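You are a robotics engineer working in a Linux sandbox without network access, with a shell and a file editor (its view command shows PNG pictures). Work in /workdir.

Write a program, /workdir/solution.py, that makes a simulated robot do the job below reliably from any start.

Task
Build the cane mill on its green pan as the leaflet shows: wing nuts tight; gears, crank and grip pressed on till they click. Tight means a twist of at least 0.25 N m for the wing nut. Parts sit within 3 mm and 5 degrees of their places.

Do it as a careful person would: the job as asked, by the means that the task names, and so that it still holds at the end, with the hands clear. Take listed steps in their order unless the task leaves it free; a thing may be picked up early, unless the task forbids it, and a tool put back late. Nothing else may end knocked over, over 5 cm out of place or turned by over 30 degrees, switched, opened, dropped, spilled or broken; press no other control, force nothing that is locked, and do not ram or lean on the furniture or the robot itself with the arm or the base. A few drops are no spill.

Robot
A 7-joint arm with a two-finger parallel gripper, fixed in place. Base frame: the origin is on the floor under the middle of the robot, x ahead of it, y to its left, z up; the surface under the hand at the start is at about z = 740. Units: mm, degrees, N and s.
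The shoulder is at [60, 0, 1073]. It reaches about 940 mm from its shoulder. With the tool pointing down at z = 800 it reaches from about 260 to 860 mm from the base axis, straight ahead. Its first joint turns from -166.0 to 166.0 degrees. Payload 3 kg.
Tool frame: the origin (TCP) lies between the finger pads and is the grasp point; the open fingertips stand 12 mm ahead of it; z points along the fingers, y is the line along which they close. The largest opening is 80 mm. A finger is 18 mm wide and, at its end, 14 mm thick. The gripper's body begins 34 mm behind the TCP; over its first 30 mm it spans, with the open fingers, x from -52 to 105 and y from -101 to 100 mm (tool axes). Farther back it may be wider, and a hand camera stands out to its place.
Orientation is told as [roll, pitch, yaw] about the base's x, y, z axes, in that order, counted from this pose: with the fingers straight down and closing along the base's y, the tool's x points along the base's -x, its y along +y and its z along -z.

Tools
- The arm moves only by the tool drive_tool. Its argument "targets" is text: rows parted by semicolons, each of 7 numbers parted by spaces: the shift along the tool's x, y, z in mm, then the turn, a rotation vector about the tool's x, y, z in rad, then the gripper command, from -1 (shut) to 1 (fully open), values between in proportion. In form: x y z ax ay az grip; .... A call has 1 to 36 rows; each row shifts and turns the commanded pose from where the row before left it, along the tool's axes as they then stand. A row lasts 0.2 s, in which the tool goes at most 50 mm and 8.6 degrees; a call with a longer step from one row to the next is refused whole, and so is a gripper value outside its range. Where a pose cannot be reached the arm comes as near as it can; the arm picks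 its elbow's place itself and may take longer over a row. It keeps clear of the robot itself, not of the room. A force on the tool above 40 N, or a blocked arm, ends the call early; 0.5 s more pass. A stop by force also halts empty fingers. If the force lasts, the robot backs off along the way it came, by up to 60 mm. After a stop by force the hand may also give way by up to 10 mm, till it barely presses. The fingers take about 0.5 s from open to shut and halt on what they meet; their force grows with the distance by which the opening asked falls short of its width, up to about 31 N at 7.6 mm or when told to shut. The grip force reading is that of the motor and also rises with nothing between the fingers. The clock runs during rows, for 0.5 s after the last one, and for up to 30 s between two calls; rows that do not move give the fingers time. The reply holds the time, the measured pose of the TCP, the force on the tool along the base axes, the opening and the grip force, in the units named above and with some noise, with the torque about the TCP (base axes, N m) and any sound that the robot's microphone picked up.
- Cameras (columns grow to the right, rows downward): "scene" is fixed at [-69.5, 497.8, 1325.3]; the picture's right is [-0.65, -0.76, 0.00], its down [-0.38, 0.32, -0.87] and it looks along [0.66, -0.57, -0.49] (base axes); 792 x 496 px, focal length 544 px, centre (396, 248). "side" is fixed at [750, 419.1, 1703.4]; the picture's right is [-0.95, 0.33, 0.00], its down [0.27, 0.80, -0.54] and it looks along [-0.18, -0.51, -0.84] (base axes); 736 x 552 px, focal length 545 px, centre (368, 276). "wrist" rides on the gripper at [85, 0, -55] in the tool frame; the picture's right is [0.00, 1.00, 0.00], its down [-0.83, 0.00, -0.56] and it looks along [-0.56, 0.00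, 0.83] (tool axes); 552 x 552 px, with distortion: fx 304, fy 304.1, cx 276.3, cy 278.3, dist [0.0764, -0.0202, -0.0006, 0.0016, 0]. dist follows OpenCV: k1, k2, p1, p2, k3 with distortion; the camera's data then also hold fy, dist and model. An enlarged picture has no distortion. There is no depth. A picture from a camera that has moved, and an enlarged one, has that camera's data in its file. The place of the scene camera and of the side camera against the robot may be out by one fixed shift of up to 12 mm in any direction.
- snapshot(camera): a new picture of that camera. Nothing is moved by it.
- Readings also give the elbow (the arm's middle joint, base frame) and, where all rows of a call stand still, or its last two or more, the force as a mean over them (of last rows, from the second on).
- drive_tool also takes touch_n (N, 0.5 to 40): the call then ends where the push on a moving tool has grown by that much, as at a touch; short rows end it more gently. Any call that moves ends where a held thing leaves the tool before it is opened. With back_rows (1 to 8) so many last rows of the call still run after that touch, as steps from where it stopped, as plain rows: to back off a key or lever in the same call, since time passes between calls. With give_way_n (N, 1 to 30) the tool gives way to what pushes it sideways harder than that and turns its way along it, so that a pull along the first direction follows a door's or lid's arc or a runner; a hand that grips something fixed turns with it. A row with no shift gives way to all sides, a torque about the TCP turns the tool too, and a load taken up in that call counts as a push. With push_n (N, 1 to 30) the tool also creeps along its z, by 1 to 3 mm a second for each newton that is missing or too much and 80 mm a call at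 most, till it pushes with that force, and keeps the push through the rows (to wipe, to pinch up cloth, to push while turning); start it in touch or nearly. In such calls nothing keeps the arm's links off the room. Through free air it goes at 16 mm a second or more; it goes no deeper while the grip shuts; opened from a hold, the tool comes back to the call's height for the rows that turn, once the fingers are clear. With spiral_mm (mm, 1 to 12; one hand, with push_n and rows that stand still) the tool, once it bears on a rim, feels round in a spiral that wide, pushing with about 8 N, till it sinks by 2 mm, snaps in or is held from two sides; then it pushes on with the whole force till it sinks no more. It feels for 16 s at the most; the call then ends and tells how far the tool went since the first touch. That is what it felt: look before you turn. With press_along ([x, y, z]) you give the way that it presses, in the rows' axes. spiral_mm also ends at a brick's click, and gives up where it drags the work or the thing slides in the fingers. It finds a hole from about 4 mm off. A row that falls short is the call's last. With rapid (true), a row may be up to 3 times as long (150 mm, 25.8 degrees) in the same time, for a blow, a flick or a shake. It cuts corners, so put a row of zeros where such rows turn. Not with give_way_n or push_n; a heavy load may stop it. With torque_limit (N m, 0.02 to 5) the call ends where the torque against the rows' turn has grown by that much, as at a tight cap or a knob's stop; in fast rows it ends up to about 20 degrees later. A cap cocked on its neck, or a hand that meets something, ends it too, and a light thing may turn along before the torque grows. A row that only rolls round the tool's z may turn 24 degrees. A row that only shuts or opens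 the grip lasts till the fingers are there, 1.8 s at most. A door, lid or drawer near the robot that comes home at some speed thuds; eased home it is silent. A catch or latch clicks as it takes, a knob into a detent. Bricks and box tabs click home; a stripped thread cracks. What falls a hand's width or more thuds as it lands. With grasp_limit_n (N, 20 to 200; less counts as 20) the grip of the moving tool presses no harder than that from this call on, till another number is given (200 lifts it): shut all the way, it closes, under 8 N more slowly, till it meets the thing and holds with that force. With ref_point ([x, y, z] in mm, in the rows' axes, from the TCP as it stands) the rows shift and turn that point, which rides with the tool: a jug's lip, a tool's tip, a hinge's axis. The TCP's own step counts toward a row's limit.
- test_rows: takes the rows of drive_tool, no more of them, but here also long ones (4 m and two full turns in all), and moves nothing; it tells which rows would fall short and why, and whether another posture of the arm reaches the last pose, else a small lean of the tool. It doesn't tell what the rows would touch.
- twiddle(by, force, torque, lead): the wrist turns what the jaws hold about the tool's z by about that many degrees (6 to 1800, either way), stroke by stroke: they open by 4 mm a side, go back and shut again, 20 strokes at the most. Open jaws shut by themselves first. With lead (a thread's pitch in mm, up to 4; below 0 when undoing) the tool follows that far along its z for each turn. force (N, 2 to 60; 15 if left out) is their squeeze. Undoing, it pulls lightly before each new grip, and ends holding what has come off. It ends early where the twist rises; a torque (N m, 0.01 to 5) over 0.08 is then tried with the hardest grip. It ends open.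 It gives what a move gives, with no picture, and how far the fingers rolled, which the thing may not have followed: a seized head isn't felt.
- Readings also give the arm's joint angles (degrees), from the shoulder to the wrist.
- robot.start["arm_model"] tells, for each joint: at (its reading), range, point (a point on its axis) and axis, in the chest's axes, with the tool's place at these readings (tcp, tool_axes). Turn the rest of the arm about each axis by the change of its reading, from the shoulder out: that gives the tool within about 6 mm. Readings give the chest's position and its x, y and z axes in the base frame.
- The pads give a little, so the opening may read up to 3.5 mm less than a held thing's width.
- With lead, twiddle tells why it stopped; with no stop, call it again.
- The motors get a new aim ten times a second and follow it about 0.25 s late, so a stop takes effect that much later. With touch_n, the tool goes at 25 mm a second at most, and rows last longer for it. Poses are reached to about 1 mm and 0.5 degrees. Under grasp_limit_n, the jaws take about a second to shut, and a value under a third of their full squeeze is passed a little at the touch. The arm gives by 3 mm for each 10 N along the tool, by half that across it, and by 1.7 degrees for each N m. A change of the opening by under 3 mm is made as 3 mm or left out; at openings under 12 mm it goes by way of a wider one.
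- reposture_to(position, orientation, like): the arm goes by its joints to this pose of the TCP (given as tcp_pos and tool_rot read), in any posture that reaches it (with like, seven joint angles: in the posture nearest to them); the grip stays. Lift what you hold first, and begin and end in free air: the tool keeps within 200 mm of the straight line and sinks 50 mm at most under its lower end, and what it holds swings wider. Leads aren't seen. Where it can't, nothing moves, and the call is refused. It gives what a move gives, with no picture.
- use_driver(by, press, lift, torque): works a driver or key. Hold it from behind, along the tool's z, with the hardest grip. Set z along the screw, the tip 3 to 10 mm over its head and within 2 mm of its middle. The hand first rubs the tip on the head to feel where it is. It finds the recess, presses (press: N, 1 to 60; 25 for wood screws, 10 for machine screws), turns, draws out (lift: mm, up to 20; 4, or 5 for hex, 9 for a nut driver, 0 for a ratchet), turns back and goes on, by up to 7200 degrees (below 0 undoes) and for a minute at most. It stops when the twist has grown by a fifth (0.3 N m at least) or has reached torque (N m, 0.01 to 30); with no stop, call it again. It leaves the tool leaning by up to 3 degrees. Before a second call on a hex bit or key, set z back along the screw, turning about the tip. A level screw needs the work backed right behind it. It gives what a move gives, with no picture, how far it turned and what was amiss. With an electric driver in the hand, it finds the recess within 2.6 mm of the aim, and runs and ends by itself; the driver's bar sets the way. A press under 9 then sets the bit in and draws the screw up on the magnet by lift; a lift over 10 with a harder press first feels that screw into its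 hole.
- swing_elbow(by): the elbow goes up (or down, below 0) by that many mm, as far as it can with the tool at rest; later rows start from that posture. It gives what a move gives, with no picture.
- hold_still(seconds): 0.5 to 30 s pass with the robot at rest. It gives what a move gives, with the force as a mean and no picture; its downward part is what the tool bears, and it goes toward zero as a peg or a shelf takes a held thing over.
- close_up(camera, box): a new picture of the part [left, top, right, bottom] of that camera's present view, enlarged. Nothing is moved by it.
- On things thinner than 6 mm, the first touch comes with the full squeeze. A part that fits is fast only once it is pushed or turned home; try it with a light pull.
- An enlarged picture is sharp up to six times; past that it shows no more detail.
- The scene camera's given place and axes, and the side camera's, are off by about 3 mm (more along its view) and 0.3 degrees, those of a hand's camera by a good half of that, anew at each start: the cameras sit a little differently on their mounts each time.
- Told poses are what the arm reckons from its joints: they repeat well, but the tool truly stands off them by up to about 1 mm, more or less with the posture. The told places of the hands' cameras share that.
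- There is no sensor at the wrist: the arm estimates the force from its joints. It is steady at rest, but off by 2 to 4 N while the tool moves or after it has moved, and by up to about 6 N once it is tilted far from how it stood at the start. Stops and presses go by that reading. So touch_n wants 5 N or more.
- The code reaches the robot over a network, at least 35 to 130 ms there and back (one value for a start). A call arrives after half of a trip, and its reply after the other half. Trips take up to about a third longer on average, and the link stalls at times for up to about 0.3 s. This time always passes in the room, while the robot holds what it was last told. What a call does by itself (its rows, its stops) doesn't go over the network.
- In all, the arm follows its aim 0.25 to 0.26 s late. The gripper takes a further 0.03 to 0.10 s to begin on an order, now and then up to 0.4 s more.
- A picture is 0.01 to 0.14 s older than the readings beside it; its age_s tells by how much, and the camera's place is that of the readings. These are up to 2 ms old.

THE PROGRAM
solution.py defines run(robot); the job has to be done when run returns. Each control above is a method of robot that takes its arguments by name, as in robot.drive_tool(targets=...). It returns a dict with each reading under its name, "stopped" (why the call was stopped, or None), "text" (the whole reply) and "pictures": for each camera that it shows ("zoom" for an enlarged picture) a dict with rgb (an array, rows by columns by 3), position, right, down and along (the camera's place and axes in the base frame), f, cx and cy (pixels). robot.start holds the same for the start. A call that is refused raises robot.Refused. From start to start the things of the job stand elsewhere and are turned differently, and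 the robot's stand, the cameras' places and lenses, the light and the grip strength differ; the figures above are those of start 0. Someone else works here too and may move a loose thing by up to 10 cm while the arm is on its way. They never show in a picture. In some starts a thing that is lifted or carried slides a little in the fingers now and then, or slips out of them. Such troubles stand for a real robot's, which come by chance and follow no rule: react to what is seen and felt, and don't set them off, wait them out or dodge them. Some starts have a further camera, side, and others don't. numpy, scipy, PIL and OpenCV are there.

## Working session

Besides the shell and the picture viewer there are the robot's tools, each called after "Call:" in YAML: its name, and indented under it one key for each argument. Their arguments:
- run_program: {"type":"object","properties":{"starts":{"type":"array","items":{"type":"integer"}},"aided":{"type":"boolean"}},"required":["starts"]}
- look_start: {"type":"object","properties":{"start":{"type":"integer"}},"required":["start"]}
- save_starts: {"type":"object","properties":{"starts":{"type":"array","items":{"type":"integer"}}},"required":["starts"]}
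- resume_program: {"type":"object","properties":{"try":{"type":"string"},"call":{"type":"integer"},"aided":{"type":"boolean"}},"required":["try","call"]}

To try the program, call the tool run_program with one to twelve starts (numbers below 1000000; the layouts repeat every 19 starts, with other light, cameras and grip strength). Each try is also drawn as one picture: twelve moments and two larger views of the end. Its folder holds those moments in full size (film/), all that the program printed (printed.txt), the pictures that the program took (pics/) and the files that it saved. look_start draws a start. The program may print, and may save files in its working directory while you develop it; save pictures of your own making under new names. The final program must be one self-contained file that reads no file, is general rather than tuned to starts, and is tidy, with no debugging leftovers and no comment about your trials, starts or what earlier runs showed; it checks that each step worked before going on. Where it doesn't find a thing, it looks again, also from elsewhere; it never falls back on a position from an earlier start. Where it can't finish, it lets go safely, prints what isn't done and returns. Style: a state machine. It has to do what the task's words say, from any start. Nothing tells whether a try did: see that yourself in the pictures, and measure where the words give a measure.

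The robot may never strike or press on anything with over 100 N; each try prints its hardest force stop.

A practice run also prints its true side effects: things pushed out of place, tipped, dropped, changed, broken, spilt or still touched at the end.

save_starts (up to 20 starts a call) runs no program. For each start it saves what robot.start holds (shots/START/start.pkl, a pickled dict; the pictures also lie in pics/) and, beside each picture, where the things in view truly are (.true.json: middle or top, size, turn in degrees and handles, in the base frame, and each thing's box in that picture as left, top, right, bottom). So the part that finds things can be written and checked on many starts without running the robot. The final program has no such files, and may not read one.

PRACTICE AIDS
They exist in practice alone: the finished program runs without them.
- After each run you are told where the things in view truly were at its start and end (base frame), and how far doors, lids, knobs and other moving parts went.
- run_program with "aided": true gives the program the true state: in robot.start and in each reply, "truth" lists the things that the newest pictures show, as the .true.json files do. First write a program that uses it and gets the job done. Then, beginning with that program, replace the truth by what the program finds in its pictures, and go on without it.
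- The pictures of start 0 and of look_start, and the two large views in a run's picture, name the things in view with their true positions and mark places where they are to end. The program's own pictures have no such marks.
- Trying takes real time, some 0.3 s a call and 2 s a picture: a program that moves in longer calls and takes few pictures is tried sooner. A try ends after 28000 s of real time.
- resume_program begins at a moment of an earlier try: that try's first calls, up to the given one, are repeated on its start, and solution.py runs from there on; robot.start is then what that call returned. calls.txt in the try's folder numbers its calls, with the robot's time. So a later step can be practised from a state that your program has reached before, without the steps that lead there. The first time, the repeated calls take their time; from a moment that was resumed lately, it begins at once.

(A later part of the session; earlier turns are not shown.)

```bash
cd /workdir && wc -l src/*.py && cat src/35_finding.py
```

```text
   217 src/10_geometry.py
    68 src/15_hand.py
   217 src/20_parts.py
   186 src/30_vision.py
   190 src/35_finding.py
   178 src/40_arm.py
    84 src/50_scene.py
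    39 src/55_steps.py
   510 src/60_planning.py
   419 src/70_eyes.py
   518 src/80_build.py
  2626 total


# ---------------------------------------------------------------- telling things by their colour

def chroma(rgb):
    """Logarithms of red over green, blue over green, and green."""
    r, g, b = np.log(cv2.GaussianBlur(rgb.astype(np.float32), (0, 0), 1.0) + 4).transpose(2, 0, 1)
    return r - g, b - g, g


def commonest_tint(picture):
    """The muted colour that fills most of the picture beside the hand."""
    free = picture.silhouette(hand_shape(round(picture.opening)), picture.tool) == 0
    a, b, _ = chroma(picture.rgb)
    counts, reds, blues = np.histogram2d(a[free], b[free], 60, ((-0.25, 0.35), (-0.48, 0.12)))
    i, j = np.unravel_index(cv2.GaussianBlur(counts, (0, 0), 2).argmax(), counts.shape)
    return table_tint(picture, (reds[i], blues[j]))


def table_tint(picture, tint):
    """The colour of the table in this picture, sought near the given one."""
    a, b, _ = chroma(picture.rgb[::3, ::3])
    near = (np.abs(a - tint[0]) < 0.042) & (np.abs(b - tint[1]) < 0.06)
    return (np.median(a[near]), np.median(b[near])) if near.mean() > 0.1 else tint


def colours(picture, tint):
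    """The material that each pixel shows. Steel mirrors the table, so fine detail counts as steel too."""
    tint = table_tint(picture, tint)
    a, b, light = chroma(picture.rgb)
    a, b = a - tint[0], b - tint[1]
    detail = np.abs(light - cv2.GaussianBlur(light, (0, 0), 2.5 * math.sqrt(picture.f / 320)))
    dark = light < np.percentile(light[::4, ::4], 80) - 1.1
    return np.select([a < -0.13, (a > 0.12) & (a > 0.03 - 0.7 * b), (a > 0.08) & (a > -0.42 * b) & (b < -0.13),
                      b < -0.33, (b > 0.07) | (detail > 0.06) | dark],
                     [GREEN, RED, PALE, BRASS, GREY], TABLE).astype(np.uint8)


def grown(mask, pixels):
    size = 2 * int(round(pixels)) + 1
    return cv2.dilate(mask.astype(np.uint8), cv2.getStructuringElement(cv2.MORPH_ELLIPSE, (size, size))) > 0


class Sighting:
    """A picture sorted into materials, without what known things cover."""

    def __init__(self, picture, tint, known):
        self.picture = picture
        self.labels = colours(picture, tint)
        self.covered = np.zeros(self.labels.shape, bool)
        for shape, T in known:
            self.cover(shape, T)

    def cover(self, shape, T):
        distance = np.linalg.norm(carry(T, shape.middle) - self.picture.eye)
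        margin = min(3.5 * self.picture.f / distance, self.picture.f / 80)
        self.covered |= grown(self.picture.silhouette(shape, T), margin)

    def table_outline(self):
        """Corners, in the picture, of the largest stretch of bare table."""
        bare = cv2.morphologyEx((self.labels == TABLE).astype(np.uint8), cv2.MORPH_OPEN, np.ones((9, 9), np.uint8))
        outlines = cv2.findContours(bare, cv2.RETR_EXTERNAL, cv2.CHAIN_APPROX_SIMPLE)[0]
        wide = [o for o in outlines if cv2.contourArea(o) > 0.15 * max(map(cv2.contourArea, outlines))]
        return cv2.convexHull(np.vstack(wide)) if wide else None

    def patches(self, colour, within):
        """Pixels of each patch of this colour that no known thing explains, the largest first."""
        mask = (self.labels == colour) & ~self.covered & within
        if colour == GREY:
            mask &= ~grown(np.isin(self.labels, (RED, PALE, GREEN, BRASS)), 2)
            mask &= grown(~grown(~grown(mask, 1), 4), 8)
        count, parts = cv2.connectedComponents(grown(mask, self.picture.f / 130).astype(np.uint8))
        found = []
        for index in range(1, count):
            pixels = np.argwhere((parts == index) & mask)[:, ::-1]
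            distance = np.linalg.norm(self.picture.ground(pixels.mean(0), TABLE_Z) - self.picture.eye)
            if len(pixels) * (distance / self.picture.f) ** 2 > (70 if colour == GREY else 200):
                found.append(pixels)
        return sorted(found, key=len, reverse=True)

    def share(self, solid, T):
        """How much of the solid lies in the picture and is not covered."""
        pixels = self.picture.project(carry(T, solid.skin(6)))
        columns, rows = pixels[self.picture.shows(pixels)].astype(int).T
        return np.sum(~self.covered[rows, columns]) / len(pixels)

    def _votes(self, colour):
        """What each pixel says for a thing of this colour being over it, and against one ending beside it."""
        same = (self.labels == colour) & ~self.covered
        bare = (self.labels == TABLE) & ~self.covered
        return np.where(same, 1, np.where(bare, 0 if colour == GREY else -1, 0.2)).astype(np.float32), same

    def match(self, kind, T):
        """How well the colours agree with the thing at T (1 at best)."""
        inside = self.picture.silhouette(kind.shape, T, kind.colour) > 0
        seen = inside & ~self.covered
        if seen.sum() < max(20, 0.3 * inside.sum()):
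            return 0.0
        votes, same = self._votes(kind.colour)
        whole, width = self.picture.silhouette(kind.shape, T), math.sqrt(inside.sum()) / 12
        halo = grown(whole, 2 * width + 2) & ~grown(whole, width)
        return float(votes[seen].mean() - 0.6 * same[halo].sum() / (halo.sum() + 1))

    def guesses(self, kind, patch, floor):
        """Poses of the kind, lying at the height floor, that lay its colour over the patch."""
        picture, shape = self.picture, kind.shape
        distance = np.linalg.norm(picture.ground(patch.mean(0), floor) - picture.eye)
        shrink = min(1.0, distance / picture.f / max(shape.radius / 25, 1.5))
        pad = int(2.2 * shape.radius * picture.f / distance * shrink) + 4
        votes, same = (cv2.copyMakeBorder(cv2.resize(m.astype(np.float32), None, fx=shrink, fy=shrink,
                                                     interpolation=cv2.INTER_AREA), *[pad] * 4, cv2.BORDER_CONSTANT)
                       for m in self._votes(kind.colour))
        solids = [s for s in shape.solids if s.colour == kind.colour]
        spots = np.round((patch + 0.5) * shrink - 0.5).astype(int) + pad
        low, high = spots.min(0) - pad // 5, spots.max(0) + pad // 5
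        window = np.s_[max(low[1] - pad, 0):high[1] + pad + 1, max(low[0] - pad, 0):high[0] + pad + 1]
        corner = np.maximum(low - pad, 0)
        found = []
        for rest in kind.rests:
            anchor = carry(rest, solids[0].corners.mean(0))
            foot = picture.ground(patch.mean(0), floor + anchor[2])
            scored = []
            for yaw in kind.yaws(rest):
                T = pose(at=foot) @ turn(Z, yaw) @ pose(at=-anchor) @ rest
                inside = np.zeros((2 * pad + 1, 2 * pad + 1), np.uint8)
                for solid in solids:
                    pixels = (picture.project(carry(T, solid.corners)) - patch.mean(0)) * shrink + pad
                    cv2.fillConvexPoly(inside, cv2.convexHull((pixels * 8).astype(np.int32)), 1, shift=3)
                halo = grown(inside, 3) & ~grown(inside, 1)
                score = (cv2.matchTemplate(votes[window], inside / np.float32(inside.sum() + 1), cv2.TM_CCORR)
                         - 0.6 * cv2.matchTemplate(same[window], halo / np.float32(halo.sum() + 1), cv2.TM_CCORR))
                _, best, _, where = cv2.minMaxLoc(score)
                moved = picture.ground((corner + where + 0.5) / shrink - 0.5, foot[2]) - foot
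                scored.append((best, pose(at=moved) @ T))
            found += [s for i, s in enumerate(scored)
                      if s[0] >= max(scored[i - 1][0], scored[(i + 1) % len(scored)][0]) or kind.colour == GREY]
        found.sort(key=lambda s: -s[0])
        return [T for score, T in found[:8] if score > max(0.2, found[0][0] - 0.25)]


class Stray(Sighting):
    """A picture with the patches of one colour that known things cannot show, even where they lie over such things."""

    def __init__(self, picture, tint, known, floor, colour):
        super().__init__(picture, tint, ())
        self.depth, material = picture.render(known, floor)
        margin = 3 * picture.f / np.median(self.depth)
        self.covered = grown(np.isin(material, (colour, GREY, OTHER)), margin)
        self.labels[(self.labels == TABLE) & ~grown(material == TABLE, margin)] = GREY
        self.found = self.patches(colour, True)
        self.patch = None

    def spot(self, patch):
        """About where a small thing is that shows as the patch."""
        depth = np.percentile(self.depth[patch[:, 1], patch[:, 0]], 30)
        return self.picture.eye + self.picture.rays(patch.mean(0)) * (depth - 15)

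    def pick(self, spot):
        """Settles on the largest patch near the spot; tells whether there is one."""
        pixel, scale = self.picture.project(spot), self.picture.f / np.linalg.norm(spot - self.picture.eye)
        near = [patch for patch in self.found if np.linalg.norm(patch - pixel, axis=1).min() < 30 * scale]
        self.patch = near[0] if near else None
        return bool(near)

    def support(self, points):
        """How much each point has for it: 1 over the patch, a half where it cannot be seen."""
        inside = np.zeros(self.depth.shape, np.float32)
        inside[self.patch[:, 1], self.patch[:, 0]] = 1
        blur = 2 * self.picture.f / np.median(self.depth)
        inside = cv2.GaussianBlur(np.maximum(inside, 0.5 * self.covered), (0, 0), blur)
        columns, rows = np.moveaxis(np.clip(self.picture.project(points), 0, self.picture.size - 1).astype(int), -1, 0)
        hidden = (points - self.picture.eye) @ self.picture.camera[:3, 2] > self.depth[rows, columns] + 8
        return np.where(hidden, 0.4, inside[rows, columns])


def meeting_point(strays):
    """The point nearest to the rays through the middles of the picked patches."""
    across = [np.eye(3) - np.outer(*[unit(s.picture.rays(s.patch.mean(0)))] * 2) for s in strays]
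    return np.linalg.lstsq(sum(across), sum(A @ s.picture.eye for A, s in zip(across, strays)), rcond=None)[0]


def likely_poses(kind, strays, count):
    """The poses, of any lean and height, that lay most of the kind's colour over the picked patches."""
    skin = np.vstack([solid.skin(4) for solid in kind.shape.solids if solid.colour == kind.colour])
    middle = skin.mean(0)
    points = (skin[::len(skin) // 50 + 1] - middle) @ kind.attitudes.transpose(0, 2, 1)
    places = meeting_point(strays) + np.vstack([0 * X, np.eye(3), -np.eye(3)]) * kind.shape.radius / 6
    scores = np.array([sum(stray.support(points + place).mean(1) for stray in strays) for place in places])
    return [pose(kind.attitudes[i], places[scores[:, i].argmax()]) @ pose(at=-middle)
            for i in np.argsort(-scores.max(0))[:count]]
```

```bash
cd /workdir && cat src/70_eyes.py
```

```text
# ---------------------------------------------------------------- looking

FOUND = 0.45
CLEARLY = 0.62
SURELY = 0.8
AS_SEEN = (20, 20, 1, 1, 1, 20)
IN_MILL = (4, 4, 3, 2, 2, 6)
ON_THREAD = (2, 2, 3, 1, 1, 20)
IN_FINGERS = (4, 1, 4, 0.8, 6, 4)


class Eyes:
    """Finds things with the hand's camera and keeps the scene up to date."""

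    def __init__(self, arm, scene, planner):
        self.arm, self.scene, self.planner = arm, scene, planner
        self.tint, self.doubts = None, []

    def sighting(self, picture, skip=None):
        if not self.scene.of(BASE):
            self.tint = commonest_tint(picture)
        return Sighting(picture, self.tint, self.scene.in_the_way(picture, skip))

    def fit(self, shape, T, pictures, slack, reaches, skip=None, **more):
        return fit(shape, T, pictures, slack, reaches, lambda p: self.scene.in_the_way(p, skip), **more)

    def view(self, targets, distance, **wishes):
        """Takes the camera to where it sees the targets; tells whether it got there."""
        place = self.planner.viewpoint(np.reshape(targets, (-1, 3)), distance, **wishes)
        return place is not None and self.planner.travel(*place)

    def station(self, azimuth, radius, height, pitch):
        """Takes the camera high over the table, looking away from the robot; tells whether it got there."""
        eye = carry(turn(Z, azimuth), (radius, 0, self.scene.floor + height))
        tool = tool_pose((0, 0, 0), azimuth, pitch)
        tool = pose(at=eye - (tool @ self.arm.mount)[:3, 3]) @ tool
        postures, strain = self.arm.kinematics.solve(tool)
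        return np.isfinite(strain[0]) and self.planner.travel(tool, postures[0])

    def scan(self, kinds=KINDS, sure=0.58):
        """Looks at all that is in view: forgets loose things that have left, and adds those that are missing."""
        scene, picture = self.scene, self.arm.photo()
        for thing in [t for t in scene.things if not t.fitted and t is not scene.held]:
            if self.has_left(thing, picture):
                log("  left", thing.kind.name, thing.middle)
                scene.forget(thing)
        sighting = self.sighting(picture)
        outline = sighting.table_outline()
        if outline is None:
            return
        fixed = [np.argwhere(picture.silhouette(t.shape, t.pose))[:, None, ::-1] for t in scene.things if t.fitted]
        within = np.zeros(picture.rgb.shape[:2], np.uint8)
        within = cv2.fillConvexPoly(within, cv2.convexHull(np.vstack([outline] + fixed).astype(np.int32)), 1) > 0
        corners = picture.ground(outline[:, 0], scene.floor)[:, :2]
        scene.extend_table(corners[np.linalg.norm(corners, axis=1) < 1300])
        for colour in (GREEN, RED, PALE, BRASS, GREY):
            tried = np.zeros_like(within)
            while wanted := [kind for kind in scene.missing() if kind.colour == colour and kind in kinds]:
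                patches = sighting.patches(colour, within & ~tried)
                if not patches:
                    break
                spot = picture.ground(patches[0].mean(0), scene.floor + 40)
                near = np.linalg.norm(spot[:2]) < 1100 and scene.on_table(spot) > 20
                thing = near and self.recognise(sighting, patches[0], wanted, sure)
                if thing:
                    scene.things.append(thing)
                    sighting.cover(thing.shape, thing.pose)
                else:
                    tried[patches[0][:, 1], patches[0][:, 0]] = True
                    self.doubts += [(colour, picture.ground(patches[0].mean(0), scene.floor + 15))] * int(near)

    def settle_doubts(self):
        """Looks from nearby at the patches that were not recognised, as long as things of their colour are missing."""
        doubts, seen = self.doubts, []
        for colour, spot in sorted(doubts, key=lambda doubt: np.linalg.norm(doubt[1][:2])):
            if self.scene.unexplained(colour, spot) and all(np.linalg.norm(spot - other) > 50 for other in seen):
                seen.append(spot)
                log("  doubt", colour, spot)
                self.doubts = []
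                if self.view(spot, 260 + max(k.shape.radius for k in self.scene.missing() if k.colour == colour)):
                    self.scan(sure=FOUND)
                for still in [p for c, p in self.doubts if c == colour and np.linalg.norm(p - spot) < 70][:1]:
                    self.puzzle_out(colour, still)
        self.doubts = []

    def stray(self, picture, colour):
        return Stray(picture, self.tint, self.scene.in_the_way(picture), self.scene.floor, colour)

    def puzzle_out(self, colour, spot):
        """Finds, from several sides, a missing part of the colour that leans or lies on something near the spot."""
        scene, strays, looks = self.scene, [], []
        kinds = [kind for kind in scene.missing() if kind.colour == colour and kind.pinches]
        if not kinds or not scene.unexplained(colour, spot):
            return
        around = np.vstack([np.eye(3), -np.eye(3)]) * (max(kind.shape.radius for kind in kinds) + 30)
        while len(strays) < 3 and len(looks) < len(strays) + 2 and self.view(spot + around / 8, 280, unlike=looks):
            stray = self.stray(self.arm.photo(spot + around), colour)
            looks.append(stray.picture.camera[:3, 2])
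            if stray.pick(spot):
                strays.append(stray)
                spot = meeting_point(strays) if len(strays) > 1 else stray.spot(stray.patch)
        if len(strays) < 2:
            return
        pictures = [stray.picture for stray in strays]
        T, edges, kind = max(((*self.fit_freely(kind.shape, likely_poses(kind, strays, 120), pictures), kind)
                              for kind in kinds), key=lambda found: found[1])
        log("  puzzled", kind.name, edges, carry(T, kind.shape.middle), angle(T[:3, 2], Z), len(strays), spot)
        if edges > FOUND + 0.05:
            scene.things.append(Thing(kind, T))

    def fit_freely(self, shape, guesses, pictures, skip=None):
        """The best fit, of any lean and at any height above the table, that the guesses lead to."""
        fits = [(T, 0.0) for T in guesses]
        for keep, reaches in ((24, (max(5, shape.radius / 8),)), (8, (4, 2.5)), (1, (2.5, 1.5, 1.2))):
            fits = [self.fit(shape, T, pictures, FREE, reaches, skip) for T, _ in fits]
            lowest = self.scene.floor - 2 * reaches[-1]
            fits = [(T, edges * (carry(T, shape.corners)[:, 2].min() > lowest)) for T, edges in fits]
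            fits = sorted(fits, key=lambda found: -found[1])[:keep]
        return fits[0]

    def scrutinise(self, thing):
        """Fits a loose thing from three sides, as it may lean on something."""
        pictures = []
        while len(pictures) < 3 and self.view(thing.marks, 190 + thing.shape.radius, skip=thing,
                                              unlike=[picture.camera[:3, 2] for picture in pictures]):
            pictures.append(self.arm.photo(np.vstack([thing.corners + offset for offset in (15, -15)])))
        if len(pictures) < 2:
            return
        leans = [turn(axis, lean) for axis in (X, Y, unit(X + Y), unit(X - Y)) for lean in (-24, -12, 12, 24)]
        guesses = [raised(about(thing.middle, lean) @ thing.pose, up) for lean in leans + [UP] for up in (0, 8, 18)]
        level = self.fit(thing.shape, thing.pose, pictures, AS_SEEN, (5, 2.5, 1.2), thing)
        free = self.fit_freely(thing.shape, guesses, pictures, thing)
        log("  scrutinised", thing.kind.name, level[1], free[1], gap(level[0], free[0]))
        T, edges = free if free[1] > level[1] + 0.04 else level
        if edges > FOUND:
            thing.pose = T

    def rummage(self, spot, kinds):
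        """Looks from three sides for missing parts that lie on or against known things around the spot."""
        scene, looks, seen = self.scene, [], []
        while len(looks) < 3 and set(kinds) & set(scene.missing()) and self.view(spot, 400, unlike=looks):
            picture = self.arm.photo(spot + 200 * np.array([X, Y, -X, -Y]))
            looks.append(picture.camera[:3, 2])
            for colour in {kind.colour for kind in scene.missing() if kind in kinds}:
                stray = self.stray(picture, colour)
                spots = [p for p in map(stray.spot, stray.found)
                         if scene.on_table(p) > 20 and np.linalg.norm(p - spot) < 260]
                for near in spots[:3]:
                    if all(np.linalg.norm(near - other) > 30 for other in seen):
                        seen.append(near)
                        log("  stray", colour, near)
                        self.puzzle_out(colour, near)

    def has_left(self, thing, picture):
        """Whether the picture shows bare table where the thing was."""
        if not picture.shows(picture.project(thing.middle), 30):
            return False
        sighting = self.sighting(picture, thing)
        inside = picture.silhouette(thing.shape, thing.pose, thing.kind.colour) > 0
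        seen = inside & ~sighting.covered
        if seen.sum() < max(60, 0.5 * inside.sum()):
            return False
        if np.mean(sighting.labels[seen] == TABLE) < (0.6 if thing.kind.colour == GREY else 0.3):
            return False
        return self.fit(thing.shape, thing.pose, [picture], ON_TABLE, (5, 2.5), thing)[1] < 0.35

    def recognise(self, sighting, patch, kinds, sure):
        """The thing, of one of the kinds, that a patch of colour belongs to."""
        scene, picture = self.scene, sighting.picture
        guesses = [(kind, T) for kind in kinds for T in sighting.guesses(kind, patch, scene.floor)]
        if not guesses or not picture.shows(patch, 2).all():
            return None
        close = self.arm.photo(np.vstack([carry(T, kind.shape.corners) for kind, T in guesses]))
        detail = self.sighting(close)

        def judge(kind, T, reach):
            slack = (1e3, 1e3, 5, 0.3, 0.3, 1e3) if kind is SLEEVE else ON_TABLE
            T, edges = self.fit(kind.shape, T, [close], slack, (reach, reach / 2 + 0.5, 1.7))
            return edges + 0.5 * detail.match(kind, T) - 0.08 * (T[2, 2] < -0.5), edges, kind, T

        def best(found):
            return max(found, key=lambda f: f[0])

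        def turned(kind, T, yaw):
            return about(carry(T, kind.shape.solids[0].corners.mean(0)), turn(Z, yaw)) @ T

        found = [judge(kind, T, max(5.0, kind.shape.radius / 12)) for kind, T in guesses]
        _, _, kind, T = best(found)
        for yaws in ((0, 8, -8), (180,)):
            others = [judge(kind, turned(kind, T, yaw), 4) for yaw in yaws]
            found += others + [judge(kind, near, 2.5) for near in nudged(best(others)[3], 3)]
        if 0.6 < best(found)[0] and best(found)[1] < CLEARLY + 0.08:
            found += [judge(kind, near, 3) for kind, T in guesses if kind is best(found)[2]
                      for yaw in (-3.5, 0, 3.5) for near in nudged(turned(kind, T, yaw), 3)]
        merit, edges, kind, T = best(found)
        shown = detail.share(kind.shape.solids[0], T)
        log("  recognise", kind.name, merit, edges, carry(T, kind.shape.middle).round(), shown)
        sure = 0.3 if kind is BASE else sure
        whole = shown > ((0.75 if edges > SURELY else 0.9) if kind.shape.radius > 100 else 0.4 if edges > 0.7 else 0.7)
        if edges < sure - 0.05 or merit < sure + 0.35 or not whole:
            return None
        thing = Thing(kind, T)
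        thing.picture = close
        return thing

    def search(self, kinds):
        """Looks around the spots where things were lost, and then over the whole table, for the missing kinds."""
        scene, ahead = self.scene, heading(self.scene.mill[:, 1])

        def missing():
            return [kind for kind in scene.missing() if kind in kinds]

        while scene.lost:
            kind, spot = scene.lost.pop()
            if kind in scene.missing() and self.view(spot, 420):
                self.scan()
                self.settle_doubts()
                if scene.near_mill(spot):
                    self.rummage(spot, [kind])
        for azimuths, radius, pitch in (((0, -44, 44, -22, 22), 380, 12), ((-70, 70, -35, 35, 0), 420, 30)):
            for azimuth in azimuths:
                if missing() and self.station(ahead + azimuth, radius, 470, pitch):
                    self.scan()
            self.settle_doubts()
        for holder in scene.of(BOARD) + scene.of(RACK) + scene.of(BASE):
            self.rummage(holder.middle, kinds)

    def find_leaflet(self, ahead):
        """Seeks the leaflet, which faces the robot, by its drawings; tells whether it was found."""
        shape, picture = LEAFLET.shape, self.arm.photo()
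        sighting = self.sighting(picture)
        ink = np.isin(sighting.labels, (RED, PALE, GREEN, BRASS)) & ~sighting.covered
        ink = cv2.GaussianBlur(ink.astype(np.float32), (0, 0), 1.5)
        drawings, points = Shape(shape.solids[2:]), shape.solids[0].skin(12)
        away = drawings.distance(points)
        inked, blank = points[away < 2][::4], points[away > 9][::18]
        points = np.vstack([inked, blank])
        weights = np.r_[np.full(len(inked), 1 / len(inked)), np.full(len(blank), -1.5 / len(blank))]
        feet = [(x, y, self.scene.floor) for x in range(600, 1200, 8) for y in range(-448, 449, 8)]
        feet = carry(turn(Z, ahead), feet)
        facings = [turn(Z, ahead - 90 + yaw) for yaw in range(-36, 37, 4)]
        scores = np.array([cv2.remap(ink, picture.project(feet[:, None] + carry(facing, points)).astype(np.float32),
                                     None, cv2.INTER_NEAREST) @ weights for facing in facings])
        found = []
        for _ in range(5):
            spot = feet[scores.max(0).argmax()]
            near = np.linalg.norm(feet - spot, axis=1) < 50
            for i in np.argsort(-scores[:, near].max(1))[:4]:
                T = pose(at=feet[near][scores[i, near].argmax()]) @ facings[i]
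                found.append(self.fit(shape, T, [picture], ON_TABLE, (10, 5, 3)))
            scores[:, near] = -1
        T, edges = max(found, key=lambda f: f[1])
        log("  leaflet", edges, T[:3, 3], heading(T[:, 0]), np.round([f[1] for f in found], 2).max(), np.median([f[1] for f in found]))
        if edges > 0.25:
            self.scene.things.append(Thing(LEAFLET, T))
            self.scene.things[-1].picture = picture
            self.scene.extend_table(self.scene.things[-1].corners)
        return edges > 0.25

    def calibrate(self):
        """Views the base from several sides to learn how the camera sits on the hand; tells how well that fits."""
        base, pictures = self.scene.of(BASE)[0], []
        targets = carry(base.pose, [(x, y, 50) for x in (-70, 70) for y in (-70, 20)])
        frame = carry(base.pose, [(x, y, z) for x in (-150, 150) for y, z in ((-95, 30), (20, 150))])
        for distance, toward in ((230, (0, 0.3, -1)), (260, (0.7, 0, -1)), (420, (0, 0.1, -1)),
                                 (260, (-0.7, 0, -1)), (250, (0, 0.9, -1))):
            if self.view(targets, distance, toward=base.pose[:3, :3] @ toward, skip=base):
                pictures.append(self.arm.photo(frame))
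        if len(pictures) < 3:
            return 0.0
        T, correction = base.pose, self.arm.correction
        prior = 1 / np.array([1e3, 1e3, 1e3, 0.002, 0.002, 1e3, 2, 2, 3, 0.005, 0.005, 0.005]) ** 2
        for reach in (5, 3, 2, 1.5, 1.5):
            traces = [Trace(p, BASE_EDGES, T, reach, self.scene.in_the_way(p, base), 800) for p in pictures]
            for width in reach * np.array([0.6, 0.4, 0.3]):
                H = np.diag(prior)
                g = prior * np.r_[0, 0, 0, np.cross(Z, T[:3, 2]), unscrew(correction)]
                for trace in traces:
                    error, weight = trace.misfit(T, width)
                    push, points, camera = trace.gradient(T), carry(T, trace.points), trace.picture.camera
                    J = np.hstack([push, np.cross(points - T[:3, 3], push), -push @ camera[:3, :3],
                                   -np.cross(points - camera[:3, 3], push) @ camera[:3, :3]])
                    weight = weight * 60 / (len(weight) + 60)
                    H, g = H + J.T @ (J * weight[:, None]), g + J.T @ (error * weight)
                step = -np.linalg.solve(H, g)
                T, correction = about(T[:3, 3], screw(step[:6])) @ T, correction @ screw(step[6:])
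                for picture in pictures:
                    picture.camera = picture.told @ correction
        base.pose, self.arm.correction = pose(turn(Z, heading(T[:, 0]))[:3, :3], T[:3, 3]), correction
        self.relevel(T[2, 3])
        return agreement(traces, T)

    def relevel(self, floor):
        """Fits the things again in the pictures they were found in, now that camera and table are better known."""
        rise, self.scene.floor = floor - self.scene.floor, floor
        for thing in self.scene.things:
            if thing.picture and thing.kind is not BASE:
                picture = thing.picture
                pixel = picture.project(thing.middle)
                picture.camera = picture.told @ self.arm.correction
                T = pose(at=picture.ground(pixel, thing.middle[2] + rise) - thing.middle) @ thing.pose
                thing.pose = self.fit(thing.shape, T, [picture], ON_TABLE, (3, 1.5), thing)[0]

    def best_fit(self, thing, guesses, picture, slack, reaches, **more):
        """The best fit of the thing from the guesses, tried in order until one fits clearly."""
        best = thing.pose, 0.0
        for guess in guesses:
            T, edges = self.fit(thing.shape, guess, [picture], slack, reaches, thing, **more)
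            if edges > best[1] + 0.02:
                best = T, edges
            if best[1] > CLEARLY:
                break
        return best

    def fit_lengthwise(self, thing, T, edges, picture):
        """A better fit, if there is one, along a long thing that lies flat, since its long edges fit anywhere."""
        shape = thing.shape
        length, along = shape.size.max(), T[:3, shape.size.argmax()]
        if length < 1.9 * np.median(shape.size) or abs(along[2]) > 0.5:
            return T, edges

        def merit(found):
            return found[1] - 0.08 * (found[0][2, 2] < -0.5)

        ways_up = [T] + [T @ about(shape.middle, turn(X, 180))] * bool(thing.kind is BRIDGE and T[2, 2] < -0.5)
        span = min(110, 0.6 * length) // 6 * 6
        rough = [self.fit(shape, pose(at=s * along) @ way, [picture], AS_SEEN, (3.5,), thing)
                 for way in ways_up for s in np.arange(-span, span + 1, 6)]
        best = max((self.fit(shape, guess, [picture], AS_SEEN, (2.5, 1.2), thing)
                    for guess, _ in sorted(rough, key=merit)[-4:]), key=merit)
        return best if merit(best) > merit((T, edges)) + 0.04 else (T, edges)

    def confirm(self, thing, slack=AS_SEEN):
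        """Fits the thing anew from where the camera is; tells whether it is about where it was thought to be."""
        picture = self.arm.photo(np.vstack([thing.corners + offset for offset in (8, -8)]))
        known = thing.pose
        afloat = thing.corners[:, 2].min() - self.scene.support(thing.middle)
        if thing.kind is SLEEVE and abs(known[2, 2]) > 0.995 and afloat < 20:
            known = raised(known, -afloat)
        guesses = [known] + [known @ turn(Z, spin) for spin in (11, -11) if thing.kind.fold == TEETH]
        guesses += nudged(known, 8) + nudged(known, 16) if slack is AS_SEEN else [raised(known, 4), raised(known, 9)]
        T, edges = self.best_fit(thing, guesses, picture, slack, (5, 2.5, 1.2))
        if edges < CLEARLY:
            guesses = [T] + nudged(known, 3, range(0, 360, 45)) + nudged(T, 3) + nudged(T, 5.5)
            T, edges = self.best_fit(thing, guesses, picture, slack, (2.5, 1.2))
        if slack is AS_SEEN and edges > 0.3 and (edges < SURELY or T[2, 2] < -0.5):
            T, edges = self.fit_lengthwise(thing, T, edges, picture)
        log("  confirm", thing.kind.name, edges, 0, carry(T, thing.shape.middle) - thing.middle, gap(T, thing.pose)[1])
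        if edges > FOUND:
            thing.pose = self.right_way_round(T, picture) if thing.kind is STRAINER else T
            thing.clear = edges > CLEARLY + 0.05
        return edges > FOUND

    @staticmethod
    def right_way_round(T, picture):
        """The strainer's pose, turned over if the end in view shows holes where it should not, or lacks them."""
        middle = STRAINER.shape.middle
        facing = unit(picture.eye - carry(T, middle)) @ T[:3, 2]
        disc = np.mgrid[-12:12:48j, -12:12:48j, 0:1].T[0] + 2 * middle * (facing > 0)
        pixels = picture.project(carry(T, disc)).astype(np.float32)
        if abs(facing) < 0.8 or not picture.shows(pixels).all():
            return T
        light = np.log(cv2.remap(picture.tones[..., 0], pixels, None, cv2.INTER_LINEAR) + 10)
        holes = np.std(light - cv2.GaussianBlur(light, (0, 0), 4)) > 0.05
        log("  holes", np.std(light - cv2.GaussianBlur(light, (0, 0), 4)), facing)
        return T if holes == (facing > 0) else T @ about(middle, turn(X, 180))

    def inspect(self, thing, slack=AS_SEEN):
        """Confirms the thing from a good viewpoint, or else from a second one."""
        looks = []
        for _ in range(2):
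            if self.view(thing.marks, 170 + thing.shape.radius, unlike=looks, skip=thing):
                if self.confirm(thing, slack):
                    return True
                looks.append((self.arm.tool @ self.arm.mount)[:3, 2])
        return False

    def check_held(self):
        """Measures how the held thing sits in the fingers; tells whether it was seen there."""
        scene, tool = self.scene, self.arm.tool
        thing = scene.held
        thing.pose = T = tool @ scene.in_hand
        picture = self.arm.photo(np.vstack([thing.corners, thing.corners - 10 * Z]))
        pads, closing = carry(tool, PAD_MIDDLE * Z), tool[:3, 1]
        across = unit(np.cross(closing, T[:3, 2] + 0.05 * tool[:3, 2]))
        axes = np.column_stack([across, closing, np.cross(across, closing)])

        def fitted(guess, reaches):
            return self.fit(thing.shape, guess, [picture], IN_FINGERS, reaches, thing, pivot=pads, axes=axes)

        def fitted_near(T, changes):
            rough = [fitted(pose(at=axes @ (x, 0, z)) @ about(pads, turn(closing, droop)) @ T @ turn(Z, spin), (2.5,))
                     for x, z, droop, spin in itertools.product(*changes)]
            return [fitted(guess, (2, 1.2)) for guess, _ in sorted(rough, key=lambda f: -f[1])[:6]]

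        def shown(T):
            return len(Trace(picture, thing.shape, T, 1, scene.in_the_way(picture, thing)).index)

        def merit(found):
            T, edges = found
            slid = np.linalg.norm(carry(T @ inverse(thing.pose), pads) - pads)
            surprise = (gap(T, thing.pose)[1] + slid) / math.sqrt(thing.kind.weight)
            return edges * min(1, shown(T) / expected) - 0.0015 * surprise

        expected = 0.6 * shown(T) + 1
        T, edges = fitted(T, (4, 2.5, 1.2))
        spins = (0, 11, -11) if thing.kind.fold == TEETH else (0,)
        for enough, *changes in ((0.8, (-4, 0, 4), (-5, 0, 5), range(-18, 19, 6), spins),
                                 (0.66, (-8, 0, 8), range(-24, 25, 8), range(-100, 101, 10), (0,)),
                                 (0.8, (-2, 0, 2), (-2, 0, 2), range(-6, 7, 3), (0,))):
            if edges < enough:
                found = max(fitted_near(T, changes), key=merit)
                T, edges = found if merit(found) > merit((T, edges)) + 0.02 else (T, edges)
        log("  held", edges, carry(T, thing.shape.middle) - thing.middle, unscrew(inverse(thing.pose) @ T)[3:] * 57.3)
        if edges > 0.35:
            thing.pose, scene.in_hand = T, inverse(tool) @ T
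        return edges > 0.35
```

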